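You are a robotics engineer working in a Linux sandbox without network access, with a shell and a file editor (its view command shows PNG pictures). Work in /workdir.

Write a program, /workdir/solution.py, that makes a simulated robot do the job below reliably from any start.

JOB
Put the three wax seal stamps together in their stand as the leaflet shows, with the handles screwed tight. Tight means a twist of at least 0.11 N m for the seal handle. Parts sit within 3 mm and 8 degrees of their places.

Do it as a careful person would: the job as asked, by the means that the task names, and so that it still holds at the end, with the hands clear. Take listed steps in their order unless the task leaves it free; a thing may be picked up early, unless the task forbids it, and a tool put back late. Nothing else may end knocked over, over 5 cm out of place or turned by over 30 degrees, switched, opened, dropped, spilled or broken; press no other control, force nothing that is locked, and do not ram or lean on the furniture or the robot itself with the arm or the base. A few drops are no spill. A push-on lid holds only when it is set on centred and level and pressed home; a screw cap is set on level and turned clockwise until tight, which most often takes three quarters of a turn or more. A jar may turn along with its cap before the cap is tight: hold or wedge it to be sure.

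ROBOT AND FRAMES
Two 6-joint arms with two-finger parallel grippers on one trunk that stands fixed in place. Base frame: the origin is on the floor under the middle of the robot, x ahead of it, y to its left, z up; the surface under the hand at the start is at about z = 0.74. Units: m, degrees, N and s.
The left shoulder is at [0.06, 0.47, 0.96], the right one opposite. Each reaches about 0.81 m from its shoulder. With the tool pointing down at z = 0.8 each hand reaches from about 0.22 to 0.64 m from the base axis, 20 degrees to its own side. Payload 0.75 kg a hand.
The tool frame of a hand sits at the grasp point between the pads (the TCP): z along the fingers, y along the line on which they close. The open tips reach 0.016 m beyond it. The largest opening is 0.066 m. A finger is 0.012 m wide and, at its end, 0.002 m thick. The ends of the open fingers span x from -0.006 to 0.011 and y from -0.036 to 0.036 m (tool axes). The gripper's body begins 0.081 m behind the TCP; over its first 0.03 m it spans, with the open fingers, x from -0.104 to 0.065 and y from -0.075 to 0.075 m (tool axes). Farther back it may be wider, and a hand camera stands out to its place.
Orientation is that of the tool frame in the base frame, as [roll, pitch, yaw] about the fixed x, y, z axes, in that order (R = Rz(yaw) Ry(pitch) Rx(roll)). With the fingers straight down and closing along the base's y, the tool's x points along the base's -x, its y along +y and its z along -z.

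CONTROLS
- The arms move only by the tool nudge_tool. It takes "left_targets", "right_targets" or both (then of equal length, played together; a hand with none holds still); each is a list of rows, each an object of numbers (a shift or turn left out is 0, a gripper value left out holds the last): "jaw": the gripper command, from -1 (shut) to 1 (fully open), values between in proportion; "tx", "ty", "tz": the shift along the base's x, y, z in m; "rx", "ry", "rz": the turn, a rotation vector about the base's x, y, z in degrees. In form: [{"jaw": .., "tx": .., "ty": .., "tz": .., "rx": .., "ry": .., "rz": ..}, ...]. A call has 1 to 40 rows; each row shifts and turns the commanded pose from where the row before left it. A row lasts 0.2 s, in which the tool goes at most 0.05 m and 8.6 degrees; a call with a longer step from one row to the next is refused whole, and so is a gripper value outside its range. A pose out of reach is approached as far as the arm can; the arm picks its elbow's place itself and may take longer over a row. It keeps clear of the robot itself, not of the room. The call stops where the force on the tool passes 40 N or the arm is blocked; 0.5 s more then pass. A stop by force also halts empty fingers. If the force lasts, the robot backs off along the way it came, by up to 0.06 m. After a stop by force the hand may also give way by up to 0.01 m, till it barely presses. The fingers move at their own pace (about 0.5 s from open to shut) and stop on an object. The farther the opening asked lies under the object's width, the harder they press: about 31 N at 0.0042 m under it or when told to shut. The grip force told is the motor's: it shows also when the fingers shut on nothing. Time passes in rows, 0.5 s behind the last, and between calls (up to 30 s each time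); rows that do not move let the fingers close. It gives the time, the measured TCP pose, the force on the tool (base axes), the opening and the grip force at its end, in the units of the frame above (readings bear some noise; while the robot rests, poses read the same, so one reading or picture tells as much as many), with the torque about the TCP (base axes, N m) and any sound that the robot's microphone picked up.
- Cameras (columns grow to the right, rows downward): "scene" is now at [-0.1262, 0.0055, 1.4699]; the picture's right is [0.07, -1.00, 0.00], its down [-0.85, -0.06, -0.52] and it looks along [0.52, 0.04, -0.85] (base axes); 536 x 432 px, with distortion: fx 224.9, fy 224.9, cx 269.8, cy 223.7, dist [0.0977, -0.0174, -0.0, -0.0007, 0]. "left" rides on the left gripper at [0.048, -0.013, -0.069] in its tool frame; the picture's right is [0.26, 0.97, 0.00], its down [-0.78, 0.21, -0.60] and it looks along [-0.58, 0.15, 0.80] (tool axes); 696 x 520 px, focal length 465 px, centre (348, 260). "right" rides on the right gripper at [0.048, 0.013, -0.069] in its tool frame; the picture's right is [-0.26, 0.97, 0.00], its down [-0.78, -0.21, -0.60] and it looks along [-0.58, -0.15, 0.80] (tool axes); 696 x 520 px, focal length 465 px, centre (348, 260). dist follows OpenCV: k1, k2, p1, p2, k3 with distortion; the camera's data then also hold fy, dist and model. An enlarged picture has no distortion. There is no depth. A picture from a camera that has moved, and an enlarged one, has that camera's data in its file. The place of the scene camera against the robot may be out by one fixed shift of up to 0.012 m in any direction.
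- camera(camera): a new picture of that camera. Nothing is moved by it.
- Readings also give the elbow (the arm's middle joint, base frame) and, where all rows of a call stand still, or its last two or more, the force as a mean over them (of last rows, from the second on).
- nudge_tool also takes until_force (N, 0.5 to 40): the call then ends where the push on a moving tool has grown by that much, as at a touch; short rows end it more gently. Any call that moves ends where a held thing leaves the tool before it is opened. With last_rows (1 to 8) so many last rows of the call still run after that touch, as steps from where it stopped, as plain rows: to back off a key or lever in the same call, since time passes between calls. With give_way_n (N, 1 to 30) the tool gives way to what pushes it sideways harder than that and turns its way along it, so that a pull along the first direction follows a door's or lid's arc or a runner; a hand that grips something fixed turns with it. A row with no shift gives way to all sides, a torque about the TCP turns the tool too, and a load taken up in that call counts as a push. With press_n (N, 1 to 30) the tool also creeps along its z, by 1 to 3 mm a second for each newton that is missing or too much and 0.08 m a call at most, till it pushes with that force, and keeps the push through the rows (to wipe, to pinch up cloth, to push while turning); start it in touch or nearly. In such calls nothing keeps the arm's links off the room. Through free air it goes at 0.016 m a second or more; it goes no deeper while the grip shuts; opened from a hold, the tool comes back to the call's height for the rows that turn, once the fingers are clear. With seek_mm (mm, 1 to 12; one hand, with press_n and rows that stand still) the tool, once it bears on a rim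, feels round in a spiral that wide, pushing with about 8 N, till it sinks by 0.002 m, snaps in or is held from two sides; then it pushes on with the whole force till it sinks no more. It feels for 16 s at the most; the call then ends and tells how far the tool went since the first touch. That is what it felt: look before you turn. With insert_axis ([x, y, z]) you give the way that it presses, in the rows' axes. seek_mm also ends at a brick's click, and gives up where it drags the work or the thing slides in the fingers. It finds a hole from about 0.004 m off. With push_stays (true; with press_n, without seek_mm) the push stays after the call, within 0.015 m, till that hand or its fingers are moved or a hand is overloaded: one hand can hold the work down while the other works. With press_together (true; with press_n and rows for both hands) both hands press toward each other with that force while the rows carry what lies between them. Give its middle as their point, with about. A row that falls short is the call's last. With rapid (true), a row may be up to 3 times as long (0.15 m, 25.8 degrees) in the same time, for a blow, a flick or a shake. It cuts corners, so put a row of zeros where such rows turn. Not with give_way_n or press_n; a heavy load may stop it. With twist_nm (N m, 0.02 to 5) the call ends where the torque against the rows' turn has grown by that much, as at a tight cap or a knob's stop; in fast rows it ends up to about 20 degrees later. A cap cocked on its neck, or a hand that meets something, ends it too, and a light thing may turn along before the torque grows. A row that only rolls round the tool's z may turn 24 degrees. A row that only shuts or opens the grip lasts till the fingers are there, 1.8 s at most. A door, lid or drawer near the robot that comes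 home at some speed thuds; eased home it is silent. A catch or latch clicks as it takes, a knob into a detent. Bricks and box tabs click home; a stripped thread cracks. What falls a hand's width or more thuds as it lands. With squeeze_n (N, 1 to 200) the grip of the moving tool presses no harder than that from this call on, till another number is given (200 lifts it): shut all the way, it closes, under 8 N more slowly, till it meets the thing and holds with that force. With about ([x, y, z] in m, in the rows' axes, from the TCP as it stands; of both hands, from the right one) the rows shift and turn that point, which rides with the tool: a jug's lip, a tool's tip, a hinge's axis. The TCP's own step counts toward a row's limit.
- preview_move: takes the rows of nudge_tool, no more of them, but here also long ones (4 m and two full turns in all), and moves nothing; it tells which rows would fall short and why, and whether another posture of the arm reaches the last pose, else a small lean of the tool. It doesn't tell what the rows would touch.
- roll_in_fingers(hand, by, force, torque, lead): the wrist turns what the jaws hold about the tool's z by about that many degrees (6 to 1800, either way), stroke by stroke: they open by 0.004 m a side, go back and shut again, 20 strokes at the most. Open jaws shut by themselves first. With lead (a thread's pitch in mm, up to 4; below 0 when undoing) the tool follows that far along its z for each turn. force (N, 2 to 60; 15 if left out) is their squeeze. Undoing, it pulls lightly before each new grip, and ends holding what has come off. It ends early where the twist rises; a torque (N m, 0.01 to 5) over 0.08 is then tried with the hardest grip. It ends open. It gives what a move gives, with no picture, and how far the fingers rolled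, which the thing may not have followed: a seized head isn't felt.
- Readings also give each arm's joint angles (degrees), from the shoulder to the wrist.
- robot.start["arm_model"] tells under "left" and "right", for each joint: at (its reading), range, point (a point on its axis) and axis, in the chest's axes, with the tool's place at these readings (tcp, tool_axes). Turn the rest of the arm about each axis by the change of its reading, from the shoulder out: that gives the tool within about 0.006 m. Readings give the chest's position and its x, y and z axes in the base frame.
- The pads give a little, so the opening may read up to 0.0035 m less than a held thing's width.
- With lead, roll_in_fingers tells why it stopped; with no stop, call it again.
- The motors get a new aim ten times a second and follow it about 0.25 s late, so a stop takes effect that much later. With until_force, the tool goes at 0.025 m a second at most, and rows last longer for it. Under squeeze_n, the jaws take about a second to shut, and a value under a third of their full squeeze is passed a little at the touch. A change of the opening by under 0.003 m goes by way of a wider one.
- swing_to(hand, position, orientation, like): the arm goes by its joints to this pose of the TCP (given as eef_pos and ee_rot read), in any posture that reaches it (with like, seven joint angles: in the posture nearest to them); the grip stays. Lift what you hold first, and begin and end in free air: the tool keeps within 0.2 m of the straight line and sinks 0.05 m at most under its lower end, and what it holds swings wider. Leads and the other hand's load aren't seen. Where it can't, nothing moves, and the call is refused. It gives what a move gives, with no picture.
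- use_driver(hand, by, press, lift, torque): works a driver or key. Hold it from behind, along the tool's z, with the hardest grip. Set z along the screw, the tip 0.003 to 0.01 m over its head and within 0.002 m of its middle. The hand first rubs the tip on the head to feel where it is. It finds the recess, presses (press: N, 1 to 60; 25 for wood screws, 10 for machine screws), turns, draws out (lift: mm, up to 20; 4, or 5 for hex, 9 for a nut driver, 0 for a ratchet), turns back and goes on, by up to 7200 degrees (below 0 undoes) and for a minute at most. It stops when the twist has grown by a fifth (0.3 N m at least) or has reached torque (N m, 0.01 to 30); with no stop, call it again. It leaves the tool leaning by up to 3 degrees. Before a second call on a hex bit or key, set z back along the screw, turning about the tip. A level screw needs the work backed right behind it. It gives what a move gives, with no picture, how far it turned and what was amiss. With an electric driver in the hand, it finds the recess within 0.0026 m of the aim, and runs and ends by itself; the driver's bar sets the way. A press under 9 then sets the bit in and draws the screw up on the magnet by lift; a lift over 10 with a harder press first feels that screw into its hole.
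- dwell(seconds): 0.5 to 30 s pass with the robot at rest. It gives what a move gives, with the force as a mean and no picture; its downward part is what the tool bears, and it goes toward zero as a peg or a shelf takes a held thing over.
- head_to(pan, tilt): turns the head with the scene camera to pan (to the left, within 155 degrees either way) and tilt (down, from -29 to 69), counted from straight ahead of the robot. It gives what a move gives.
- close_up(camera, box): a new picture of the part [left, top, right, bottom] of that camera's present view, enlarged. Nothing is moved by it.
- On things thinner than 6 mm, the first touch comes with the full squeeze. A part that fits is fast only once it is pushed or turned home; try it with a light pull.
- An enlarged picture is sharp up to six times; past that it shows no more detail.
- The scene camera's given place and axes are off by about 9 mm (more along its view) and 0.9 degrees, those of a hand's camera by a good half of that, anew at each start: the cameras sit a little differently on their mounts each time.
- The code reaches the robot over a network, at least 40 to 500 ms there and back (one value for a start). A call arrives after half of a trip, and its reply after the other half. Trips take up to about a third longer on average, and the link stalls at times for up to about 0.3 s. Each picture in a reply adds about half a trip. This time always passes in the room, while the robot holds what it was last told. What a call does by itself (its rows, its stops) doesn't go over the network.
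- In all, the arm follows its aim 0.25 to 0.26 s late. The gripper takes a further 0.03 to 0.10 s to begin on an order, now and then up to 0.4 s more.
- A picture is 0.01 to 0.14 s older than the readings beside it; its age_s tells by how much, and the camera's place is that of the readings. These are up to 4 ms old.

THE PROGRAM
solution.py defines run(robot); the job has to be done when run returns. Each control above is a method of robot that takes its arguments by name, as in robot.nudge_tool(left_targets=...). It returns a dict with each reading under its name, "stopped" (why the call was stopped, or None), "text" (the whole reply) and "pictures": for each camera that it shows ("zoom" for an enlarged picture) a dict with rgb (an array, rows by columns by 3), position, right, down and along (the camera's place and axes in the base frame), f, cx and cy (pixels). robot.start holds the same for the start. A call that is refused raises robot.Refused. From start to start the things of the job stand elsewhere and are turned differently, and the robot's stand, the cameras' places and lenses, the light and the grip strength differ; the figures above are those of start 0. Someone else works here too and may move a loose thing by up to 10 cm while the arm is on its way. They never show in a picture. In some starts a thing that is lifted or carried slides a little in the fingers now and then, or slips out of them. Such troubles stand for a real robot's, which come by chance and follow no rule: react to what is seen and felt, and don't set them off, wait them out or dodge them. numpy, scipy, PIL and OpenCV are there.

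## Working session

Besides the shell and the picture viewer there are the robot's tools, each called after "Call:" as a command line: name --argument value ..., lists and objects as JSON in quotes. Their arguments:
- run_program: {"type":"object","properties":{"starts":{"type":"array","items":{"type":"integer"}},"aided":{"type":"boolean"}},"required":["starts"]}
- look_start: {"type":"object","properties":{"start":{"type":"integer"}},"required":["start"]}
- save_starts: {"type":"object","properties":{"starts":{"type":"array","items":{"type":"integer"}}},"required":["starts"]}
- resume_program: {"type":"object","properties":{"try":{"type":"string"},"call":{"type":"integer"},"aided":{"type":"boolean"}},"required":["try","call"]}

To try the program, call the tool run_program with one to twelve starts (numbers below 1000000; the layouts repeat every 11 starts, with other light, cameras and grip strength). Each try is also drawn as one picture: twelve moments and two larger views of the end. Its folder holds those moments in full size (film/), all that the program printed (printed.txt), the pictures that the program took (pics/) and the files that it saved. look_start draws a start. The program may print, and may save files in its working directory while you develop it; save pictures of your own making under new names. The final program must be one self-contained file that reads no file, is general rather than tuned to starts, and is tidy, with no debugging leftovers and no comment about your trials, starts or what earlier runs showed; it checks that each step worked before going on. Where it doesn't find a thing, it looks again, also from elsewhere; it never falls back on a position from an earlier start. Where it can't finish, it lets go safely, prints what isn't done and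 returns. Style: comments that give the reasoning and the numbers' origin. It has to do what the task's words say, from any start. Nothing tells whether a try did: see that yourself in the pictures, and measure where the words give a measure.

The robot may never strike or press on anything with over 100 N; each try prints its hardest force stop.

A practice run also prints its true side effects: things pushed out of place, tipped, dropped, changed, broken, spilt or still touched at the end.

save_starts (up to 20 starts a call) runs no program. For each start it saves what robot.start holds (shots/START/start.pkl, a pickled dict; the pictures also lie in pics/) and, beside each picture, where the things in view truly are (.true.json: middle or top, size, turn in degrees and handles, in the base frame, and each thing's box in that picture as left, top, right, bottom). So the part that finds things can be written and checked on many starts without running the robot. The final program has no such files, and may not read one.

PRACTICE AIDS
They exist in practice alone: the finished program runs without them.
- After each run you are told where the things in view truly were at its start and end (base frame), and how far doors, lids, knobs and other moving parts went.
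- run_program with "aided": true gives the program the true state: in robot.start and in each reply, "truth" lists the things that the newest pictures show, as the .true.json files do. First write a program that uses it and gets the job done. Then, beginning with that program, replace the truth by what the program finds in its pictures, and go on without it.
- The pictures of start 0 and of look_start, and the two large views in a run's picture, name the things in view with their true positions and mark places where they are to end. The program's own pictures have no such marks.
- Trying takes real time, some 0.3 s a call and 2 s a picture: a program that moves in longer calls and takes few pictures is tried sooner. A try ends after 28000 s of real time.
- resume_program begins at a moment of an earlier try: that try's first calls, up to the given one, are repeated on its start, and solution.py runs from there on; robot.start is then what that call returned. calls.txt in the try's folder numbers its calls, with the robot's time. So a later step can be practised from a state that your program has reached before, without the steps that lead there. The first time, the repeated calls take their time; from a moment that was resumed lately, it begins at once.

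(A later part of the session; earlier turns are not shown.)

```bash
cd /workdir && cat src/d_belief.py src/e_arm.py
```

```text
# ---------------------------------------------------------------- what is known, and how well

def covariance(shift, turn, axes=np.eye(3), about=np.zeros(3)):
    """Of a pose that may be off by so much along and round those axes, which meet at `about` from its origin."""
    A = np.zeros((6, 6))
    A[:3, :3] = axes * np.broadcast_to(shift, 3)
    A[3:, 3:] = axes * np.broadcast_to(turn, 3)
    A[:3, 3:] = np.cross(about, A[3:, 3:].T).T
    return A @ A.T


class Belief:
    """A Kalman filter over named vectors and poses: the robot's own errors and the things' places.

    Every sighting ties a camera to a thing, so the arms get calibrated while they work.
    """

    def __init__(self):
        self.value, self.rows, self.P = {}, {}, np.zeros((0, 0))

    def put(self, key, value, doubt):
        """Sets an unknown and its covariance, forgetting what was known of it."""
        if key not in self.rows:
            self.rows[key] = slice(len(self.P), len(self.P) + len(doubt))
            self.P = np.pad(self.P, (0, len(doubt)))
        self.value[key] = np.array(value, float)
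        self.P[self.rows[key]] = self.P[:, self.rows[key]] = 0
        self.loosen(key, doubt)

    def loosen(self, key, doubt):
        self.P[self.rows[key], self.rows[key]] += doubt

    def fade(self, key, keep, doubt):
        """Lets a passing error decay towards zero and be replaced by a new one."""
        self.value[key] = keep * self.value[key]
        self.P[self.rows[key]] *= keep
        self.P[:, self.rows[key]] *= keep
        self.loosen(key, (1 - keep ** 2) * doubt)

    @staticmethod
    def _moved(value, d):
        return nudged(value, d) if value.ndim == 2 else value + d

    def expect(self, relation):
        """For a function from the values to a pose: that pose, its Jacobian and its covariance."""
        asked = _Asked(self.value)
        T = relation(asked)
        J = np.zeros((6, len(self.P)))
        for key in asked.keys:
            rows = self.rows[key]
            for row, d in enumerate(1e-5 * np.eye(rows.stop - rows.start), rows.start):
                J[:, row] = change(relation({**self.value, key: self._moved(self.value[key], d)}), T) / 1e-5
        return T, J, J @ self.P @ J.T + covariance(0.03 * MM, 0.02 * DEG)

    def learn(self, relation, shift, doubt):
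        """Takes in that the relation's pose lies `shift` off the expected one, with the covariance `doubt`."""
        T, J, S = self.expect(relation)
        link, weight = self.P @ J.T, np.linalg.inv(S + doubt)
        learned = nudged(T, S @ weight @ shift)
        for _ in range(2):   # twice, as the first errors are too large to be linear
            step = link @ np.linalg.solve(S, change(learned, relation(self.value)))
            self.value = {key: self._moved(value, step[self.rows[key]]) for key, value in self.value.items()}
        self.P -= link @ weight @ link.T
        self.P = (self.P + self.P.T) / 2


class _Asked:
    """Notes which values a relation depends on."""

    def __init__(self, values):
        self.values, self.keys = values, set()

    def __getitem__(self, key):
        self.keys.add(key)
        return self.values[key]


# ---------------------------------------------------------------- the arms
# Link lengths and joint ranges are those of robot.start["arm_model"]. The joints are counted here as
# azimuth, shoulder, elbow, and the wrist's roll, pitch and roll.

UPPER_ARM, FOREARM, WRIST_TO_TCP = np.hypot(0.3, 0.06), 0.3, 0.1997
CRANK = np.arctan2(0.06, 0.3)
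DOWN = np.diag([-1.0, 1.0, -1.0])
OPENING = 66 * MM


def forward(shoulder, q):
    q = np.moveaxis(q, -1, 0)
    azimuth, forearm = rz(q[0]), ry(q[1] + q[2])
    wrist = azimuth @ (UPPER_ARM * ry(q[1] + CRANK) + FOREARM * forearm)
    R = azimuth @ forearm @ rz(q[3]) @ ry(q[4]) @ rz(q[5])
    return pose(R, shoulder + wrist[..., 2] + WRIST_TO_TCP * R[..., 2])


def inverse(shoulder, T):
    """Joint angles for a tool pose; for one out of reach, those of the stretched arm."""
    x, y, z = np.moveaxis(backed(T, WRIST_TO_TCP)[..., :3, 3] - shoulder, -1, 0)
    d = np.sqrt(x ** 2 + y ** 2 + z ** 2).clip(0.05, UPPER_ARM + FOREARM - 1e-6)
    azimuth, polar = np.arctan2(y, x), np.arctan2(np.hypot(x, y), z)
    upper = polar - np.arccos((UPPER_ARM ** 2 + d ** 2 - FOREARM ** 2) / (2 * UPPER_ARM * d))
    fore = polar + np.arccos((FOREARM ** 2 + d ** 2 - UPPER_ARM ** 2) / (2 * FOREARM * d))
    M = np.moveaxis(ry(-fore) @ rz(-azimuth) @ T[..., :3, :3], (-2, -1), (0, 1))
    return np.stack([azimuth, upper - CRANK, fore - upper + CRANK, np.arctan2(M[1, 2], M[0, 2]),
                     np.arccos(M[2, 2].clip(-1, 1)), np.arctan2(M[2, 1], -M[2, 0])], -1)


def leaning(azimuth, lean):
    """Tool axes with the fingers closing level and pointing down and, by `lean`, towards that azimuth."""
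    return rz(azimuth) @ ry(-lean) @ DOWN


def line(A, B, step, turn):
    """Poses from A (left out) to B, at most `step` and `turn` apart."""
    d = change(B, A)
    n = int(max(norm(d[:3]) / step, norm(d[3:]) / turn)) + 1
    return [nudged(A, d * k / n) for k in range(1, n + 1)]


class Halted(Exception):
    """A move was refused or cut short: by force, by the arm's reach, or as the held thing left the fingers."""


class Link:
    """The robot's controls, and its newest readings."""

    def __init__(self, robot):
        self.robot, self.reading = robot, robot.start

    def call(self, name, **arguments):
        try:
            reply = getattr(self.robot, name)(**arguments)
        except self.robot.Refused as refusal:
            raise Halted(f"{name} was refused: {refusal}") from None
        if "left_eef_pos" in reply:
            self.reading = reply
        return reply


class Arm:
    """Moves the true tool, which lies off the read one, against the joints' friction."""

    # A joint is a spring (N m per radian, from the force readings) with dry friction: it moves only
    # once its aim leads it by the angles of `leads`, and rests wherever the lead lies between them.
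    STIFFNESS = np.array([1.6, 2.2, 2.8, 0.7, 0.8, 0.4]) / DEG
    OFFSET = np.diag(np.array([1.0, 1.5, 1.5, 2.5, 2.5, 3.5]) * DEG) ** 2       # between motor and link
    WANDER = np.diag(np.array([0.04, 0.05, 0.08, 0.15, 0.15, 0.15]) * DEG) ** 2  # its part that goes with posture
    # Within the joints' own ranges, but the elbow stays bent by 23 degrees: straighter than that, its
    # friction reads as the 40 N that stop a move. The wrist stays bent too, or its rolls would race,
    # and the upper arm doesn't lean far back, where it would meet the wall.
    RANGE = np.array([[-170, -24, CRANK / DEG + 23, -150, 12, -165], [170, 69.5, 165, 150, 120, 165]]) * DEG

    def __init__(self, link, belief, name):
        self.link, self.belief, self.name = link, belief, name
        self.sign = 1 if name == "left" else -1
        self.shoulder = (np.round(link.reading["chest position"], 3)
                         + link.robot.start["arm_model"][name]["point"][1])
        self.aim, self.synced, self.parked, self.load = None, False, False, None
        self.extra_lead = np.zeros((2, 6))
        self.last_seen = self.q
        belief.put((name, "offset"), np.zeros(6), self.OFFSET)
        belief.put((name, "wander"), np.zeros(6), self.WANDER)

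    def reading(self, what):
        return self.link.reading[f"{self.name}_{what}"]

    @property
    def q(self):
        R = Rotation.from_euler("xyz", self.reading("ee_rot"), degrees=True).as_matrix()
        return inverse(self.shoulder, pose(R, self.reading("eef_pos")))

    @property
    def width(self):
        return self.reading("gripper_width")

    def error(self, values=None):
        values = values or self.belief.value
        return values[self.name, "offset"] + values[self.name, "wander"]

    def pose(self, values=None):
        """Where the tool truly is, as far as is known."""
        return forward(self.shoulder, self.q + self.error(values))

    def jacobian(self, q):
        T = forward(self.shoulder, q)
        return np.array([change(forward(self.shoulder, q + d), T) for d in 1e-5 * np.eye(6)]).T / 1e-5

    def leads(self, q):
        """How far the aim has to lead each joint that is to move backwards, and forwards."""
        out = UPPER_ARM * np.sin(q[1] + CRANK) + FOREARM * np.sin(q[1] + q[2]) - 0.5   # loads the shoulder
        return self.extra_lead + DEG * np.array([[-0.18, -2.8 - 5.4 * out, -0.87, -0.2, -0.3, -0.22],
                                                 [0.18, -0.33 - 1.5 * out, 0.08, 0.2, 0.18, 0.22]])

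    def swing(self, T):
        """Goes to a read pose through free air. Rows are steps from the aim, and only this sets it outright."""
        angles = Rotation.from_matrix(T[:3, :3]).as_euler("xyz", degrees=True).round(1)
        place = T[:3, 3].round(4)
        self.check(self.link.call("swing_to", hand=self.name, position=place.tolist(), orientation=angles.tolist(),
                                  like=list(self.reading("joint angles"))))
        self.aim = pose(Rotation.from_euler("xyz", angles, degrees=True).as_matrix(), place)
        self.synced = True

    def check(self, reply):
        """A move that falls short leaves the aim about where the tool is, so that it has to be set anew."""
        fault = reply["stopped"] or next((key for key in reply if "out of reach" in key), None)
        if fault:
            self.aim, self.synced = forward(self.shoulder, self.q), False
            raise Halted(fault)

    def go(self, *legs):
        """Follows true joint angles through free air, and learns from how far the joints fell short."""
        move = Move(self)
        for leg in legs:
            move.through(leg).wait(1)
        move.wait(1).run()
        short = move.q - self.q
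        for joint in np.flatnonzero((np.abs(move.last_run) > 1 * DEG) & (np.abs(short) < 0.8 * DEG)):
            self.extra_lead[int(move.last_run[joint] > 0), joint] += 0.15 * short[joint]

    def straight(self, A, B, step):
        return inverse(self.shoulder, np.array(line(A, B, step, 6 * DEG)))

    def between(self, a, b):
        """A way by the joints, which keeps the wrist bent if it is bent at both ends."""
        d = change(forward(self.shoulder, b), forward(self.shoulder, a))
        n = int(max(norm(d[:3]) / 0.035, norm(d[3:]) / (7 * DEG), np.abs(b - a).max() / (9 * DEG))) + 1
        return np.linspace(a, b, n + 1)[1:]

    def raised(self, T, by):
        """T lifted, and drawn in where that would stretch an arm that is nearly straight."""
        wrist = backed(T, WRIST_TO_TCP)[..., :3, 3] - self.shoulder
        before, after = (np.linalg.norm(v, axis=-1, keepdims=True) for v in (wrist, wrist + UP * by))
        return shifted(T, (wrist + UP * by) * np.minimum(1, before.clip(0.56) / after) - wrist)

    def strain(self, tools):
        """A cost that grows from 0 as a tool pose brings a joint near the end of its range; infinite beyond."""
        q = inverse(self.shoulder, tools) - self.error()
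        left = np.minimum(q - self.RANGE[0], self.RANGE[1] - q)
        nearness = (1 - left / (np.array([10, 4, 17, 130, 18, 145]) * DEG)).clip(0)
        return np.where(left > 0, [1, 1, 4, 1, 1.5, 1.2] * nearness ** 2, np.inf).sum(-1)

    def trim(self, point, goal):
        """Brings a point of the tool over a goal. The azimuth and the wrist's pitch do it, since they
        have the least friction; the tool tilts by a third of a degree for each millimetre."""
        aim = self.q + self.leads(self.q).mean(0)   # no joint is about to move
        step = np.zeros(6)
        for turn in range(7):
            tool = self.pose()
            miss = (goal - apply(tool, point))[:2]
            if turn and norm(miss) < (0.25 + 0.05 * turn) * MM:
                break
            J = self.jacobian(self.q)
            J = (J[:3] + np.cross(J[3:].T, tool[:3, :3] @ point).T)[:2]
            step[[0, 4]] = np.linalg.solve(J[:, [0, 4]], miss).clip(-2 * DEG, 2 * DEG)
            aim += 0.8 * step if turn else step
            # The arm follows small changes of its aim in steps of over a millimetre. A jog of the
            # shoulder's aim, too small to move that joint, makes it take up the rest.
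            Move(self).aim_at(aim - [0, 0.7 * DEG, 0, 0, 0, 0]).aim_at(aim).run()

    def sinking(self):
        """How the tool moves for each radian of the shoulder: mostly down, and a little inward."""
        return self.jacobian(self.q)[:3, 1]

    def sink(self, depth):
        """Lowers the tool by the shoulder alone, so that friction keeps the other joints as they are trimmed.
        It ends that far down, or bearing on something with the 3 N that two idle steps build up."""
        aim, goal, idle = inverse(self.shoulder, self.aim), self.pose()[2, 3] - depth, 0
        aim[1] = self.q[1] + self.leads(self.q)[1, 1]
        while idle < 2 and self.pose()[2, 3] > goal:
            height = self.pose()[2, 3]
            step = np.clip(height - goal + MM, 2.5 * MM, 4 * MM)
            aim[1] -= step / self.sinking()[2]
            Move(self).aim_at(aim).run()
            idle = idle + 1 if height - self.pose()[2, 3] < step / 3 else 0

    def jiggle(self):
        """Goes on bearing down, which works a part down a lead-in, while the tool rolls to and fro by
        4 degrees and the azimuth and the wrist's pitch push it about with some 2 N."""
        aim, move = inverse(self.shoulder, self.aim) + [0, 0.4 * DEG, 0, 0, 0, 0], Move(self)
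        for phase in np.arange(1, 19) * np.pi / 9:
            move.aim_at(aim + DEG * np.array([0.5, 0, 0, 0, 0.6, 4]) * np.sin(phase * np.array([2, 0, 0, 0, 1, 3])))
        move.wait(1).run()


class Move:
    """Collects one arm's rows, with the aim leading each joint by what its friction takes."""

    def __init__(self, arm):
        self.arm, self.rows = arm, []
        self.q, self.push, self.last_run = arm.q, np.zeros(6), np.zeros(6)
        back, ahead = arm.leads(self.q)
        # 0 where the joint is about to move backwards, 1 where forwards.
        self.taut = np.clip((inverse(arm.shoulder, arm.aim) - self.q - back) / (ahead - back), 0, 1)

    def aim_at(self, q):
        arm = self.arm
        for T in line(arm.aim, forward(arm.shoulder, q), 0.049, 8.55 * DEG):
            d = change(T, arm.aim)
            d = np.r_[d[:3].round(4), (d[3:] / DEG).round(2)]   # as the robot rounds them
            arm.aim = nudged(arm.aim, np.r_[d[:3], d[3:] * DEG])
            self.rows.append(dict(zip(("tx", "ty", "tz", "rx", "ry", "rz"), d.tolist())))
        return self

    def _aim(self, taut):
        back, ahead = self.arm.leads(self.q)
        self.aim_at(self.q + back + taut * (ahead - back) + self.push)

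    def _push(self, down):
        return -down * self.arm.jacobian(self.q)[2] / Arm.STIFFNESS if down else np.zeros(6)

    def through(self, route, down=0.0):
        """Goes through true joint angles, a row for each, pressing down with `down` newtons meanwhile."""
        for k, goal in enumerate(route):
            step = goal - self.arm.error() - self.q
            self.last_run = np.where(step * self.last_run < 0, step, self.last_run + step)
            taut = np.clip(self.taut + step / (0.1 * DEG), 0, 1)
            if k == 0 and abs(taut - self.taut)[1:3].max() > 0.3:
                # Shoulder and elbow first take up their slack, or the other joints would run ahead.
                self._aim(0.15 * self.taut + 0.85 * taut)
            self.q, self.taut = self.q + step, taut
            self.push = self._push(down)
            self._aim(taut)
        return self

    def press(self, down, rows=1):
        """Changes the downward push where the tool stands."""
        first, last = self.push, self._push(down)
        for k in range(1, rows + 1):
            self.push = first + (last - first) * k / rows
            self._aim(self.taut)
        return self

    def open(self, width):
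        self.rows.append({"jaw": round(float(np.clip(2 * width / OPENING - 1, -1, 1)), 3)})
        return self

    def shut(self):
        return self.open(0)

    def wait(self, rows):
        self.rows += [{}] * rows
        return self

    def run(self, **options):
        arm = self.arm
        for first in range(0, len(self.rows), 40):
            arm.check(arm.link.call("nudge_tool", **{f"{arm.name}_targets": self.rows[first:first + 40]}, **options))
```

```bash
cd /workdir && cat src/f_world.py src/g_find.py
```

```text
# ---------------------------------------------------------------- things and sightings

class Thing:
    """Something whose pose is believed relative to its base: the table, another thing, or an arm."""

    def __init__(self, belief, kind):
        self.belief, self.kind, self.shape = belief, kind, kind.shape
        self.base, self.found, self.failed_grips = None, False, []

    def __str__(self):
        return self.kind.name

    def put(self, base, T, doubt):
        self.base, self.found = base, True
        self.belief.put(self, T, doubt)

    @property
    def loose(self):
        return self.found and self.base is None

    @property
    def local(self):
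        return self.belief.value[self]

    def pose(self, values=None):
        values = values or self.belief.value
        if self.base is None:
            return shifted(values[self], UP * values["table"])
        return self.base.pose(values) @ values[self]


class Shot:
    """A picture, with its camera's pose as a function of what is believed."""

    def __init__(self, view, camera, arm=None):
        self.view, self.camera, self.arm = view, camera, arm


class World:
    """The robot's cameras and what they have shown."""

    def __init__(self, robot):
        self.link, self.belief = Link(robot), Belief()
        self.stand, self.board, self.leaflet = (Thing(self.belief, kind) for kind in (STAND, BOARD, LEAFLET))
        self.dies = [Thing(self.belief, die) for _, die, _ in STAMPS]
        self.collars = [Thing(self.belief, COLLAR) for _ in STAMPS]
        self.handles = [Thing(self.belief, handle) for _, _, handle in STAMPS]
        self.parts = self.dies + self.collars + self.handles
        self.arms = [Arm(self.link, self.belief, name) for name in ("left", "right")]
        self.belief.put("table", [TABLE], np.array([[(3 * MM) ** 2]]))
        self.belief.put("scene", np.eye(4), covariance(8 * MM, 0.7 * DEG))
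        for arm in self.arms:
            told = View(robot.start["pictures"][arm.name]).told
            arm.told_mount = inv(forward(arm.shoulder, arm.q)) @ told
            self.belief.put((arm.name, "mount"), arm.told_mount, covariance(5 * MM, 0.4 * DEG))

    @property
    def things(self):
        """All whose place is known."""
        return [thing for thing in [self.stand, self.board, self.leaflet] + self.parts if thing.found]

    @property
    def table(self):
        return float(self.belief.value["table"][0])

    def picture(self, camera, zoom=1):
        if zoom == 1:
            return View(self.link.call("camera", camera=camera)["pictures"][camera])
        middle = np.array(self.link.robot.start["pictures"][camera]["rgb"].shape[1::-1]) / 2
        box = np.r_[middle * (1 - 1 / zoom), middle * (1 + 1 / zoom)].astype(int).tolist()
        return View(self.link.call("close_up", camera=camera, box=box)["pictures"]["zoom"])

    def overlook(self, points):
        """The scene camera's sharpest view of all these points, from as many enlargements as that takes."""
        whole = self.link.call("camera", camera="scene")["pictures"]["scene"]
        axes = np.array([whole["right"], whole["down"], whole["along"]])
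        lens = np.array([[whole["f"], 0, whole["cx"]], [0, whole.get("fy", whole["f"]), whole["cy"]], [0, 0, 1]])
        pixels = cv2.projectPoints((points - whole["position"]) @ axes.T, np.zeros(3), np.zeros(3), lens,
                                   np.array(whole.get("dist", [0] * 5), float))[0][:, 0]
        size = np.array(whole["rgb"].shape[1::-1])
        tile = np.ceil(size / 6)
        low, high = pixels.min(0).clip(0, size), pixels.max(0).clip(0, size)
        counts = np.ceil((high - low) / (tile - 4)).astype(int).clip(1)
        pictures = []
        for k in np.ndindex(*counts):
            corner = ((low + high - tile) / 2 + (k - (counts - 1) / 2) * (tile - 4)).clip(0, size - tile)
            box = np.r_[corner, corner + tile].astype(int).tolist()
            pictures.append(self.link.call("close_up", camera="scene", box=box)["pictures"]["zoom"])
        view = View(stitched(pictures))
        return Shot(view, lambda values: view.told @ values["scene"])

    def find_mount(self, arm):
        """Finds where the hand's camera truly sits, from its view of the fingers at two openings."""
        sights = []
        for width in (50 * MM, 14 * MM):
            Move(arm).open(width).run()
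            sights.append((self.picture(arm.name), finger_shape(arm.width)))

        def relation(values):
            return inv(values[arm.name, "mount"])

        T, _, S = self.belief.expect(relation)
        view, shape = sights[0]
        found = max((view.slide(shape, shifted(T, UP * depth * MM), 90, blur=6) for depth in range(-12, 13, 4)),
                    key=lambda found: found[0])[1]
        fit = fit_pose(sights, pose(T[:3, :3], found[:3, 3]), np.linalg.inv(S), (16, 12, 8, 6, 4, 3, 2, 1.5, 1.5),
                       expected=T)
        if fit.support > 0.4:
            self.belief.learn(relation, fit.shift, fit.doubt)
        return fit.support > 0.4

    def shoot(self, arm, zoom=1):
        """A picture from a hand's camera."""
        view = self.picture(arm.name, zoom)
        q = inverse(arm.shoulder, view.told @ inv(arm.told_mount))
        # The arm's error is taken to change once its joints have gone some 20 degrees, or 5 at the shoulder.
        gone = norm((q - arm.last_seen) / np.array([10, 10, 20, 40, 20, 40]) / DEG)
        self.belief.fade((arm.name, "wander"), np.exp(-0.03 - gone), arm.WANDER)
        arm.last_seen = q
        return Shot(view, lambda v: forward(arm.shoulder, q + arm.error(v)) @ v[arm.name, "mount"], arm)

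    def relation(self, shot, thing):
        if shot.arm is not None and thing.base is shot.arm:
            return lambda values: inv(values[shot.arm.name, "mount"]) @ values[thing]
        return lambda values: inv(shot.camera(values)) @ thing.pose(values)

    def in_front(self, shot, thing):
        """The shapes that may hide some of the thing, with their poses in the camera's frame."""
        values, view = self.belief.value, shot.view
        pixels = view.project(apply(self.relation(shot, thing)(values), thing.shape.points))
        low, high = pixels.min(0), pixels.max(0)
        others = []
        for other in self.things:
            if other is not thing and other is not self.leaflet:
                T = self.relation(shot, other)(values)
                points = apply(T, other.shape.points)
                pixels = view.project(points)
                if points[:, 2].max() > 0 and (pixels.max(0) > low).all() and (pixels.min(0) < high).all():
                    others.append((other.shape, T))
        return others + self.fingers(shot)

    def fingers(self, shot):
        back = inv(shot.camera(self.belief.value))
        return [(finger_mask(arm.width), back @ arm.pose()) for arm in self.arms if arm is shot.arm or not arm.parked]

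    def fit(self, shot, thing, tries):
        """Fits the thing to the shot, searching a little more widely than its place is in doubt."""
        T, _, known = self.belief.expect(self.relation(shot, thing))
        view, others = shot.view, self.in_front(shot, thing)
        points = view.outline(thing.shape, T, others, spacing=8)[0]
        if len(points) < 6:
            return Fit(T)
        middle = points.mean(0)
        S = known + covariance(1.5 * MM, 1.5 * DEG, about=middle - T[:3, 3])
        starts = [T]
        if tries:
            # Poses are drawn that differ in all but their place in the picture, which the slide finds.
            H = view.jacobian(np.array([middle, middle]), np.eye(2), T[:3, 3])
            reach = 3.5 * np.sqrt(np.linalg.eigvalsh(H @ S @ H.T)[-1]) + 3
            gain = S @ H.T @ np.linalg.inv(H @ S @ H.T + 0.01 * np.eye(2))
            draws = np.random.default_rng(0).standard_normal((tries, 6)) @ np.linalg.cholesky(S).T
            on_thing, found = apply(inv(T), middle), []
            for d in np.vstack([np.zeros(6), draws]):
                d = d - gain @ H @ d
                score, slid = view.slide(thing.shape, nudged(T, d), reach, others, blur=3)
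                ray = unit(apply(slid, on_thing))
                start = nudged(T, d + gain @ (view.project(ray) - view.project(middle)))
                here = apply(start, on_thing)
                found.append((score, shifted(start, ray * norm(here) - here)))
            starts += [start for _, start in sorted(found, key=lambda f: -f[0])[:2 + tries // 16]]
        fits = [fit_pose([(view, thing.shape)], start, np.linalg.inv(S), others=others, expected=T) for start in starts]
        for fit in fits:
            fit.doubt = fit.doubt + self.slack(thing.kind, T, middle)
            fit.surprise = float(fit.shift @ np.linalg.solve(known + fit.doubt, fit.shift))
        return max(fits, key=lambda fit: fit.support - 0.002 * fit.surprise)

    @staticmethod
    def slack(kind, T, middle):
        """What no number of edge points takes from a fit's doubt. Bevels and gloss make a part look up to
        1 % larger or smaller, that is, nearer or farther. A round part's spin doesn't show at all."""
        side, turn, depth = (0.12 * MM, 0.5 * DEG, 0.008) if kind.width else (0.3 * MM, 0.25 * DEG, 0.0025)
        doubt = covariance(side, turn, about=middle - T[:3, 3])
        doubt[:3, :3] += np.outer(depth * middle, depth * middle)
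        return doubt + covariance(0, [0, 0, 1], T[:3, :3]) * bool(kind.width and not kind.period)

    def see(self, shot, thing, least=0.3, tries=16):
        """Learns from the shot where the thing is. False if it isn't where it may be, None if that is out of sight."""
        fit = self.fit(shot, thing, tries)
        # A few edges far from where they should be are another thing's: a handle's foot looks like a collar.
        if fit.support < least or fit.count < (100 if fit.surprise > 25 else 20):
            return False if fit.count >= 50 and fit.support < least / 2 else None
        if fit.surprise > 12:   # beyond chance: the thing has been nudged, or the arm has given
            self.belief.loosen(thing, covariance(0.7 * MM, 0.4 * DEG))
            if shot.arm:
                self.belief.loosen((shot.arm.name, "wander"), Arm.WANDER)
        self.belief.learn(self.relation(shot, thing), fit.shift, fit.doubt)
        return True


# ---------------------------------------------------------------- finding things whose place is unknown

WORK_AREA = np.array([[0.22, -0.42], [0.78, 0.48]])   # the table, as far as the hands can work on it


def beyond(thing, point):
    """How far a point lies outside the stand or the board, seen from above; below 0 inside."""
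    return float((np.abs(apply(inv(thing.pose()), point)[:2]) - thing.kind.solids[0, 3:5]).max())


def peaks(image, radius, least, most):
    """Pixels of the highest local maxima."""
    v, u = np.nonzero((image >= cv2.dilate(image, np.ones((2 * radius + 1,) * 2))) & (image > least))
    found = []
    for k in np.argsort(-image[v, u]):
        if len(found) < most and all(np.hypot(u[k] - a, v[k] - b) > radius for a, b in found):
            found.append((u[k], v[k]))
    return np.array(found, float)


class Sighting:
    """A way to explain a patch of a picture: a kind of thing in a pose, standing level or not."""

    def __init__(self, kind, T, level, score):
        self.kind, self.T, self.level, self.score = kind, T, level, score
        self.middle = apply(T, kind.middle)


class Search:
    """Goes through one shot for things, trying each in every way that it may rest."""

    def __init__(self, world, shot):
        self.world, self.shot, self.view = world, shot, shot.view
        self.tints = {name: self.view.tint(name) for name in ("red", "teal", "gold")}
        self.grey = np.percentile(self.view.tone[::4, ::4, 2], 25)
        self.take_stock()

    def take_stock(self):
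        """Notes where the camera is, and what the known things account for in the picture."""
        world, view = self.world, self.view
        self.camera, self.table = self.shot.camera(world.belief.value), world.table
        self.back = inv(self.camera)
        self.known = {thing: (thing.shape, self.back @ thing.pose()) for thing in world.things}
        for fingers in world.fingers(self.shot):
            view.free[view.silhouette(*fingers)] = 0
        self.explained = np.zeros_like(view.free)
        for shape, T in self.known.values():
            for u, v in view.outline(shape, T, spacing=1.5)[1].round().astype(int).tolist():
                cv2.circle(self.explained, (u, v), 2, 1, -1)

    def on_level(self, pixel, z):
        ray = np.concatenate([(pixel - self.view.centre) / self.view.f, np.ones_like(pixel[..., :1])], -1)
        ray = ray @ self.camera[:3, :3].T
        return self.camera[:3, 3] + ray * (z - self.camera[2, 3]) / np.minimum(ray[..., 2:], -1e-3)

    def rested(self, kind, rest, pixel):
        """The resting pose moved to where its middle shows at that pixel, on whatever surface is there."""
        height = apply(rest, kind.middle)[2]
        level = self.table + (BOARD_TOP if kind is STAND else 0)
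        if kind.width:
            for thing, top in ((self.world.board, BOARD_TOP), (self.world.stand, BOARD_TOP + STAND_TOP)):
                # On top its middle can't overhang, and below it can't reach into the edge.
                on, below = (beyond(thing, self.on_level(pixel, z + height)) for z in (self.table + top, level))
                if on < 0 or on < 9 * MM - below:
                    level = self.table + top
        return shifted(rest, np.r_[self.on_level(pixel, level + height)[:2], level])

    def doubt(self, kind, T, level, shift):
        tilt = 0.3 * DEG if level else 8 * DEG
        sure = level and not (kind.width and abs(beyond(self.world.board, T[:3, 3])) < 12 * MM)
        return covariance([shift, shift, 0.3 * MM if sure else 4 * MM], [tilt, tilt, 15 * DEG],
                          about=T[:3, :3] @ kind.middle)

    def fitted(self, kind, T, level):
        view, turn = self.view, np.kron(np.eye(2), self.back[:3, :3])
        others = [known for thing, known in self.known.items() if thing is not self.world.leaflet
                  and (not thing.kind.width or norm(thing.pose()[:3, 3] - T[:3, 3]) < 0.15)]
        prior = np.linalg.inv(turn @ self.doubt(kind, T, level, 20 * MM) @ turn.T)
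        T = fit_pose([(view, kind.shape)], self.back @ T, prior, (4, 3, 2, 1.5, 1.2), others).T
        # Only edges that nothing else explains speak for it; the rest of its outline counts as chance.
        whole = view.outline(kind.shape, T, clip=not kind.width)[1]
        _, pixels, normals = view.outline(kind.shape, T, others)
        own = self.explained[tuple(pixels.round().astype(int).T[::-1])] == 0
        if own.sum() < 10:
            return Sighting(kind, self.camera @ T, level, 0.0)

        def share(points):   # lines that fall together, as on a rim seen edge on, count once
            return 1 / np.exp(-np.sum((points[:, None] - whole) ** 2, 2) / 6).sum(1).clip(1)

        strength = view.match(pixels[own], normals[own], 1.2)[1]
        score = 0.2 + (strength - 0.2) @ share(pixels[own]) / share(whole).sum()
        if kind.width:
            inside, edge, around = (view.silhouette(kind.shape, T, grow) for grow in (0, 2, 5))
            if kind.tint:   # it has to fill its colour's patch
                score *= self.tints[kind.tint][inside].mean() * (1 - self.tints[kind.tint][around & ~edge].mean())
            else:           # steel mirrors wood on its sides, but its top is grey; wood lies 0.25 above that
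                score *= np.clip((self.grey + 0.28 - np.percentile(view.tone[inside, 2], 20)) / 0.14, 0.3, 1)
                score *= 1 - sum(tint[inside].mean() for tint in self.tints.values())
        return Sighting(kind, self.camera @ T, level, score * (1 if level else 0.85))

    def slid(self, kind, rest, pixel, reach):
        score, T = self.view.slide(kind.shape, self.back @ self.rested(kind, rest, pixel), reach)
        return score, rest, self.view.project(apply(T, kind.middle))

    def sightings(self, kind, pixel, reach, yaws=None):
        """The best few poses of such a thing within `reach` pixels of that one."""
        found = []
        for number, (rest, repeat) in enumerate(kind.rests):
            slid = [self.slid(kind, pose(rz(yaw)) @ rest, pixel, reach)
                    for yaw in (np.arange(0, max(repeat - DEG, DEG), 15 * DEG) if yaws is None else yaws)]
            for score, turned, at in sorted(slid, key=lambda s: -s[0])[:2]:
                if score > 0.3:
                    at = self.slid(kind, turned, at, reach / 2)[2]   # again, as it is seen from there
                    found.append(self.fitted(kind, self.rested(kind, turned, at), number == 0))
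        return found

    def accept(self, thing, sighting):
        T = sighting.T
        if sighting.level:   # the fit has given a little where nothing can
            rest = pose(rz(heading(T[:3, 0]))) @ thing.kind.rests[0][0]
            T = self.rested(thing.kind, rest, self.view.project(apply(self.back, sighting.middle)))
        elif thing.kind is COLLAR and T[:3, 2] @ (T[:3, 3] - self.world.board.pose()[:3, 3]) < 0:
            # Its ends look alike. If it has tipped off the board, its top is the one that points away.
            T = T @ pose(ry(np.pi), UP * COLLAR_LENGTH)
        thing.put(None, shifted(T, -UP * self.table), self.doubt(thing.kind, T, sighting.level, 0.05))
        thing.found = bool(self.world.see(self.shot, thing, least=0.2, tries=0))
        self.take_stock()
        return thing.found

    def large(self, thing, xs):
        """Looks for the stand or the leaflet, which face the robot."""
        height = apply(thing.kind.rests[0][0], thing.kind.middle)[2]
        sightings = []
        for x, y in itertools.product(xs, (-0.15, 0, 0.15)):
            pixel = self.view.project(apply(self.back, (x, y, self.table + height)))
            sightings += self.sightings(thing.kind, pixel, 120, np.arange(-24, 25, 2) * DEG)
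        best = max(sightings, key=lambda s: s.score, default=None)
        if best and best.score > 0.35:
            self.accept(thing, best)

    def open_ground(self):
        """The pixels where a lost part may show: over the work area, and not on a known part or the leaflet."""
        width, height = self.view.width, self.view.height
        coarse = np.dstack(np.meshgrid(np.arange(0, width, 4), np.arange(0, height, 4))) + 1.5
        places = self.on_level(coarse, self.table + 0.02)[..., :2]
        inside = ((places > WORK_AREA[0]) & (places < WORK_AREA[1])).all(2)
        ground = inside.repeat(4, 0).repeat(4, 1)[:height, :width] & (self.view.free > 0)
        for thing, known in self.known.items():
            if thing.kind.width or thing is self.world.leaflet:
                ground &= ~self.view.silhouette(*known)
        return ground

    def parts(self):
        """Looks for the parts whose place is unknown; the coloured ones first, as they may hide a collar."""
        distance = norm(self.on_level(self.view.centre, self.table) - self.camera[:3, 3])
        radius = int(np.clip(9 * MM * self.view.f / distance, 8, 40))   # a collar's, in pixels
        for tint in ("red", "teal", "gold", None):
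            lost = [part for part in self.world.parts if not part.found and part.kind.tint == tint]
            if not lost:
                continue
            if tint:
                patches = cv2.GaussianBlur(self.tints[tint], (0, 0), radius)
                seeds = peaks(patches * self.open_ground(), 2 * radius, 0.3, 8)
            else:
                seeds = peaks(self.view.roundness(radius) * self.open_ground(), radius, 0.02, 40)
            sightings = [sighting for kind in dict.fromkeys(part.kind for part in lost) for seed in seeds
                         for sighting in self.sightings(kind, seed, (2.5 if tint else 1.6) * radius)]
            while sightings:
                best = sightings.pop(int(np.argmax([sighting.score for sighting in sightings])))
                part = next((part for part in lost if part.kind is best.kind and not part.found), None)
                if part and best.score > 0.2 and self.accept(part, best):
                    gaps = [norm(sighting.middle - best.middle) for sighting in sightings]
                    sightings = [s if gap > 45 * MM else self.fitted(s.kind, s.T, s.level)
                                 for s, gap in zip(sightings, gaps) if gap > 16 * MM]
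```

```bash
cd /workdir && cat src/h_plan.py
```

```text
# ---------------------------------------------------------------- room for the hand

PAD = np.array([3, 0, 11]) * MM   # the middle of the fingers' pads, in the tool frame
APPROACH = 45 * MM                # how far the open hand comes and goes along its fingers
SPARE = 16 * MM                   # how much wider than a part the fingers open where there is room

# The stand lies beyond the reach of a hand that points straight down, so the hand leans. All its
# poses are taken from this grid of azimuths and leans, in which the fingers close level.
STEP = 7.5 * DEG
AZIMUTHS = np.arange(48) * STEP
LEANS = np.arange(-55, 76, 5) * DEG
GRID = leaning(AZIMUTHS[:, None], LEANS)

# Costs are in points: 1 is a mild drawback, as of a joint near its limit or a near miss.
TRANSFER = 3.0   # for setting a part down and picking it up again
BLOCKED = 6.0    # for a loose part that has to be moved away first
# Ways to take hold: how much wider than the part the fingers open, how far above the best place, and the cost.
HOLDS = [(SPARE, 0, 0), (7 * MM, 0, 1.5), (7 * MM, 2.5 * MM, 2.5), (7 * MM, 5 * MM, 4.0)]


def gripping(point, axes=GRID):
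    return pose(axes, point - axes @ PAD)


def hand_balls(arm, opening):
    """The hand as balls in the tool frame: middle, radius, and the gap that is comfortable there."""
    balls = [(x, y, -95, 16) for x in (-14, 14) for y in np.linspace(-62, 62, 7)]   # the fingers' rail
    balls += [(54, -14.5 * arm.sign, -78, 13), (36, -13 * arm.sign, -88, 8),        # the camera on its stalk
              (-85, 0, -115, 30), (-50, 0, -115, 22),                               # the block opposite
              (0, 0, -125, 40), (0, 0, -165, 42), (0, 0, -200, 50)]                 # motor and wrist
    sections = np.array([(-81, -27, 27, 0, 42), (-60, -29, 23, 4, 36),              # a finger: z, and its x and y spans
                         (-25, -16.6, 16.4, 4, 20.4), (16.8, -1.7, 8.3, 0, 1.6)])
    for z in (16.8, 11, 4, -4, -13, -25, -37, -49, -61, -72):
        x0, x1, y0, y1 = (np.interp(z, sections[:, 0], column) for column in sections.T[1:])
        skin = [(x, y1) for x in np.linspace(x0, x1, int((x1 - x0) / 9) + 2)]
        skin += itertools.product((x0, x1), (y0, (y0 + y1) / 2))
        balls += [(x, side * (y + opening / MM / 2), z, 0) for x, y in skin for side in (1, -1)]
    balls = np.array(balls) * MM
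    # The fingertips' place is known best, as the camera watches them.
    return np.c_[balls, np.minimum(2 * MM + 0.12 * np.linalg.norm(balls[:, :3] - PAD, axis=1), 15 * MM)]


def sweeps(costs):
    """From the costs round a ring of azimuths (last axis), by how many steps the hand can turn clockwise."""
    able = np.array([np.roll(costs < 3, k, -1) for k in range(17)])
    return np.logical_and.accumulate(able).sum(0) - 1


class Room:
    """What stands in the hands' way."""

    def __init__(self, world, without=None):
        self.table = world.table
        self.obstacles = {thing: (thing.kind.solids, thing.pose()) for thing in world.things
                          if thing is not without and thing.base not in world.arms}
        self.obstacles["robot"] = np.array([slab(420, 2000, 0, 830)]), np.eye(4)   # as far as it keeps its arms off
        self.movable = [part for part in world.parts if part.loose]

    def add_hand(self, arm):
        """Adds the other hand, with the room that it needs to draw back."""
        self.obstacles[arm] = np.array([slab(70, 110, -80, 20), slab(175, 155, -195, -65, at=(-20, 0)),
                                        slab(100, 100, -295, -150)]), arm.pose()
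        return self

    def leeway(self, tools, balls):
        """For each obstacle and tool pose, the least gap as a share of the comfortable one, at most 1."""
        flat = tools.reshape(-1, 4, 4)
        points = balls[:, :3] @ flat[:, :3, :3].swapaxes(1, 2) + flat[:, None, :3, 3]
        radius, comfort = balls[:, 3], balls[:, 4]
        shares = {"table": ((points[..., 2] - self.table - radius) / comfort).min(1)}
        low, high = points.min(0) - (radius + comfort)[:, None], points.max(0) + (radius + comfort)[:, None]
        for owner, (solids, T) in self.obstacles.items():
            for solid in solids:
                middle, extent = apply(T, solid[:3]), np.abs(T[:3, :3]) @ solid[3:6]
                near = ((low < middle + extent) & (high > middle - extent)).all(1)
                if near.any():
                    x, y, z = np.moveaxis(np.abs((points[:, near] - middle) @ T[:3, :3]) - solid[3:6], -1, 0)
                    beside = np.hypot((x + solid[6]).clip(0), (y + solid[6]).clip(0)) - solid[6]
                    gap = np.hypot(beside.clip(0), z.clip(0)) - radius[near]
                    shares[owner] = np.minimum(shares.get(owner, 1), (gap / comfort[near]).min(1))
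        return {owner: share.clip(0, 1).reshape(tools.shape[:-2]) for owner, share in shares.items()}

    def crowding(self, arm, tools, opening, approach=APPROACH):
        """What each obstacle adds to the cost of coming to these tool poses."""
        way = backed(tools[..., None, :, :], approach * np.array([[0], [0.5], [1]]))
        least = {owner: share.min(-1) for owner, share in self.leeway(way, hand_balls(arm, opening)).items()}
        return {owner: np.where(share > 0.2, 4 * (1 - share) ** 2, BLOCKED if owner in self.movable else np.inf)
                for owner, share in least.items()}

    def costs(self, arm, tools, opening, approach=APPROACH):
        """The cost of coming to each tool pose along the fingers, and of rising from it."""
        cost = np.array(arm.strain(tools) + 0.2 * arm.strain(backed(tools, approach))
                        + 0.2 * arm.strain(arm.raised(tools, approach)))
        able = np.isfinite(cost)
        if able.any():
            cost[able] += sum(self.crowding(arm, tools[able], opening, approach).values())
        return cost

    def route(self, arm, goal):
        """Legs up, across and down to the goal, as low as clears everything by 2 cm: what slips falls less."""
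        balls = hand_balls(arm, arm.width)[:, :4]
        if arm.load:
            points = np.unique((apply(arm.load.local, arm.load.shape.points) / (5 * MM)).round(), axis=0) * 5 * MM
            balls = np.vstack([balls, np.c_[points, np.zeros(len(points))]])
        balls = np.c_[balls, np.full(len(balls), 20 * MM)]
        start, routes = arm.pose(), []
        for height in max(start[2, 3], goal[2, 3]) + np.arange(16) * 15 * MM:
            a, b = (inverse(arm.shoulder, arm.raised(T, height - T[2, 3])).clip(*Arm.RANGE) for T in (start, goal))
            way = forward(arm.shoulder, np.linspace(a, b, 2 * len(arm.between(a, b)) + 1))
            routes.append((min(share.min() for share in self.leeway(way, balls).values()), a, b))
            if routes[-1][0] == 1:
                break
        _, a, b = max(routes, key=lambda route: route[0])
        corners = [inverse(arm.shoulder, start), a, b, inverse(arm.shoulder, goal)]
        return [arm.between(a, b) for a, b in zip(corners, corners[1:]) if np.abs(a - b).max() > 0.1 * DEG]

    def viewpoint(self, arm, target, azimuth, lean, distance=0.25):
        """A tool pose from which the hand's camera looks at the target, about as wished; None if there is none."""
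        tools = pose(GRID, target - GRID @ apply(arm.told_mount, UP * distance))
        cost = (self.costs(arm, tools, OPENING, 0) + (wrap(AZIMUTHS[:, None] - azimuth) / (25 * DEG)) ** 2
                + ((LEANS - lean) / (20 * DEG)) ** 2)
        balls = hand_balls(arm, OPENING)
        balls[:, 4] = 30 * MM
        able = np.isfinite(cost)
        if able.any():
            cost[able] += np.where(np.min(list(self.leeway(tools[able], balls).values()), 0) < 1, np.inf, 0)
        return tools[cheapest(cost)] if np.isfinite(cost.min()) else None

    def spots(self, avoid):
        """A few free places on the table between the robot and the board, where both arms work at ease."""
        places = np.array([(x, y, self.table) for x in np.arange(0.27, 0.42, 0.02)
                           for y in np.arange(-0.3, 0.31, 0.02)])
        worth = -2 * np.abs(places[:, 1])
        for owner, share in self.leeway(pose(p=places), np.array([[0, 0, 5 * MM, 0, 0.1]])).items():
            if owner != "table":
                worth -= np.where(share < 0.45, np.inf, 2 * (1 - share) ** 2)
        for point in avoid:
            worth[np.linalg.norm((places - point)[:, :2], axis=1) < 0.14] -= 10
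        spots = []
        while len(spots) < 5 and np.isfinite(worth.max()):
            spots.append(places[worth.argmax()])
            worth[np.linalg.norm(places - spots[-1], axis=1) < 0.07] = -np.inf
        return np.array(spots)


def cheapest(costs):
    return np.unravel_index(np.argmin(costs), costs.shape)


# ---------------------------------------------------------------- planning a part's way to its seat

class Seat:
    """A part's place in the finished set: `local` on its base, which the part meets `entry` above there."""

    def __init__(self, parts, stand, below, local, entry, threaded=False):
        self.parts, self.kind, self.stand, self.below = parts, parts[0].kind, stand, below
        self.local, self.entry, self.threaded = pose(p=local), entry, threaded
        self.part, self.done, self.tries = None, False, 0
        self.turned = 0.0   # how far a handle has been screwed
        self.stack = [self] + (below.stack if below else [])   # this seat and those under it
        self.die = self.stack[-1]

    @property
    def base(self):
        return self.die.part if self.below else self.stand

    def pose(self, values=None):
        return (self.base or self.die).pose(values) @ self.local

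    def mouth(self):
        return apply(self.pose(), UP * self.entry)


def grip_point(kind, T, height=None):
    """Where the pads meet a part; on a lying one, high enough to keep the fingertips off the ground."""
    point = apply(T, UP * (height or kind.grip))
    point[2] = max(point[2], apply(T, kind.shape.points)[:, 2].min() + 10 * MM)
    return point


def shunned(part, arm, axes):
    """The cost of grips that lie within some 15 degrees of one that has failed."""
    return sum(2 * np.exp(10 * (np.sum(axes * failed, (-2, -1)) - 3)) for by, failed in part.failed_grips if by is arm)


def any_grip(world, part):
    """The roomiest grip on a thick stretch of the part, whatever can be done with it afterwards: its cost,
    the arm, the tool's axes, the opening, and how far up the part's axis it is."""
    around, beside, T, grips = Room(world), Room(world, part), part.pose(), []
    askew = (2 * GRID[..., 1] @ T[:3, 2]) ** 2   # 1 for fingers that close 30 degrees off square
    for arm, solid in itertools.product(world.arms, part.kind.solids):
        height, width = solid[2], 2 * solid[3:5].max()
        if width > 17 * MM:   # all but a die's boss and stud
            tools = gripping(grip_point(part.kind, T, height))
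            closing = askew + shunned(part, arm, GRID) + beside.costs(arm, tools, width, 0)
            for spare, risk in ((1.5 * SPARE, 0), (SPARE, 1), (SPARE / 2, 3)):
                costs = closing + risk + around.costs(arm, tools, width + spare)
                grips.append((costs.min(), arm, GRID[cheapest(costs)], width + spare, height))
    return min(grips, key=lambda grip: grip[0])


class Plan:
    """The next grip on a part, chosen by the cost of all that has to follow.

    The lean of the fingers against the part's axis stays while it is held. Where no one grip suits
    both its present place and its seat, it is stood on a free spot and gripped again. A lying part is
    stood up by a change of lean, after being laid down nearer if that is needed.
    Tables of costs are indexed by spot, arm, azimuth and lean.
    """

    def __init__(self, world, part, seat, avoid=()):
        self.part, self.kind, self.seat, self.arms = part, part.kind, seat, world.arms
        self.room = Room(world, part)
        self.spots = self.room.spots([seat.pose()[:3, 3], *avoid])
        self.period = max(1, round(self.kind.period / STEP))
        T = part.pose()
        self.upright, self.lying = lean_of(T) < 5 * DEG, lean_of(T) > 60 * DEG
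        self.first = heading(T[:3, 0] if self.upright else -T[:3, 2])   # the part's own azimuths count from here
        self.axis = rz(-self.first) @ T[:3, 2]
        self.sway = 0 if self.upright else self.kind.sway
        self.arm, self.axes, self.spare, self.rise, self.direct = None, None, SPARE, 0, False

        seating = self.table(seat.pose(), heading(seat.pose()[:3, 0]))
        seating += self.cramped(seating.swapaxes(1, 2)).swapaxes(1, 2)
        self.seating = seating.reshape(2, -1, self.period, len(LEANS)).min(1)[:, np.arange(48) % self.period]
        upright = np.array([self.table(pose(p=spot)) for spot in self.spots])
        self.from_upright = TRANSFER + np.stack(
            [(np.roll(upright, -yaw, 2) + self.seating).min((1, 2, 3)) for yaw in range(48)], 1)
        self.standing = (upright.min(2) + self.from_upright.min(1)[:, None, None]).min(0)
        self.staging = self.standing_up(self.axis)
        if self.lying:
            self.rest = self.kind.resting(rz(-self.first) @ T[:3, :3])
            lying = np.array([self.table(shifted(self.rest, spot)) for spot in self.spots])
            self.from_lying = TRANSFER + np.stack([(lying + self.askew(axis) + self.standing_up(axis)).min((1, 2, 3))
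                                                   for axis in rz(AZIMUTHS) @ self.axis], 1)
            along, against = ((np.roll(lying, -side, 2) + self.from_lying[:, None, :, None]).min((0, 2))[:, None]
                              for side in (0, 24))
            self.staging = np.minimum(self.staging, np.where(np.cos(AZIMUTHS[:, None]) > 0, along, against))

    def choose(self, aside=False, filled=None):
        """Chooses the grip and returns its cost: for a move `aside` only, or with another seat `filled` first."""
        self.direct = self.upright and not aside
        if filled:
            self.room.obstacles[filled] = filled.kind.solids, filled.pose()
        later = self.askew(self.axis) + (np.minimum(self.staging, self.seating) if self.direct else self.staging)
        for k, arm in enumerate(self.arms):
            later[k] += shunned(self.part, arm, rz(self.first) @ GRID)
        best = np.inf
        for spare, rise, cost in HOLDS[:-1] if self.lying else HOLDS:   # the last would pinch a lying part's very top
            if cost + later.min() < best:
                costs = self.table(self.part.pose(), self.first, spare, rise) + cost + later
                arm, azimuth, lean = cheapest(costs)
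                if costs.min() < best:
                    best, self.arm, self.axes = costs.min(), self.arms[arm], rz(self.first) @ GRID[azimuth, lean]
                    self.spare, self.rise = spare, rise
        self.room.obstacles.pop(filled, None)
        return best

    def table(self, T, first=0.0, spare=SPARE, rise=0.0):
        """The cost of each arm's grips on the part at T. At a middling lean the camera sees most."""
        tools = gripping(grip_point(self.kind, T) + UP * rise, rz(first) @ GRID)
        costs = np.array([self.room.costs(arm, tools, self.kind.width + spare) for arm in self.arms])
        return costs + ((LEANS - 25 * DEG) / (50 * DEG)) ** 2

    def cramped(self, ring):
        """The cost of too little room to start a handle on its thread."""
        return np.interp(sweeps(ring) * STEP / DEG, (30, 45, 90), (20, 2, 0)) * self.seat.threaded

    @staticmethod
    def slant(axis):
        """Each grip's lean against a part's axis."""
        return wrap(LEANS + np.arctan2(axis[0] * np.cos(AZIMUTHS) + axis[1] * np.sin(AZIMUTHS), axis[2])[:, None])

    def askew(self, axis):
        """The cost of fingers that don't close square to the axis, or that meet a die's base."""
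        off = np.abs(GRID[..., 1] @ axis)   # the sine, which is near enough to the angle
        able = (off < 25 * DEG) & (np.abs(self.slant(axis)) < self.kind.slant)
        return np.where(able, (off / (10 * DEG)) ** 2, np.inf)

    def standing_up(self, axis):
        """The cost that follows each grip if the part is stood on a spot, if need be a little tilted."""
        tilt = (self.slant(axis)[..., None] - LEANS) / max(self.sway, 2.6 * DEG)
        cost = (self.standing[:, None, None] + np.where(np.abs(tilt) <= 1, tilt ** 2 * (self.sway > 0), np.inf)).min(-1)
        return np.where(np.abs(GRID[..., 1] @ axis) < np.sin(8 * DEG), cost, np.inf)

    def grip(self):
        return gripping(grip_point(self.kind, self.part.pose()) + UP * self.rise, self.axes)

    def destination(self, local):
        """For the part held at `local`: where to put it, and whether that is its seat; None if nowhere."""
        yaws, options = pose(rz(AZIMUTHS), self.spots[:, None]), []
        for share in (0, -0.5, 0.5, -1, 1) if self.sway else (0,):
            tilted = self.kind.resting(rot(local[1, :3] * share * self.sway))
            options.append((yaws @ tilted, self.from_upright + share ** 2))
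        if self.lying:
            options.append((yaws @ self.rest, self.from_lying))
        if self.direct:
            options.append((self.seat.pose() @ pose(rz(AZIMUTHS[::self.period])), 0))
        best = np.inf, None, False
        for targets, later in options:
            cost, seated = self.room.costs(self.arm, targets @ inv(local), self.kind.width + SPARE), targets.ndim == 3
            cost += self.cramped(cost) if seated else np.minimum(later, 100)
            if cost.min() < best[0]:
                best = cost.min(), targets[cheapest(cost)], seated
        return best[1:]

    def blockers(self):
        """The loose parts in the way of the grip, or of putting the part down."""
        grip = self.grip()
        local = inv(grip) @ self.part.pose()
        target = self.destination(local)[0]
        stations = [(grip, self.spare)] + ([] if target is None else [(target @ inv(local), SPARE)])
        crowds = [self.room.crowding(self.arm, tool, self.kind.width + spare) for tool, spare in stations]
        return [owner for crowd in crowds for owner, cost in crowd.items() if cost == BLOCKED]
```

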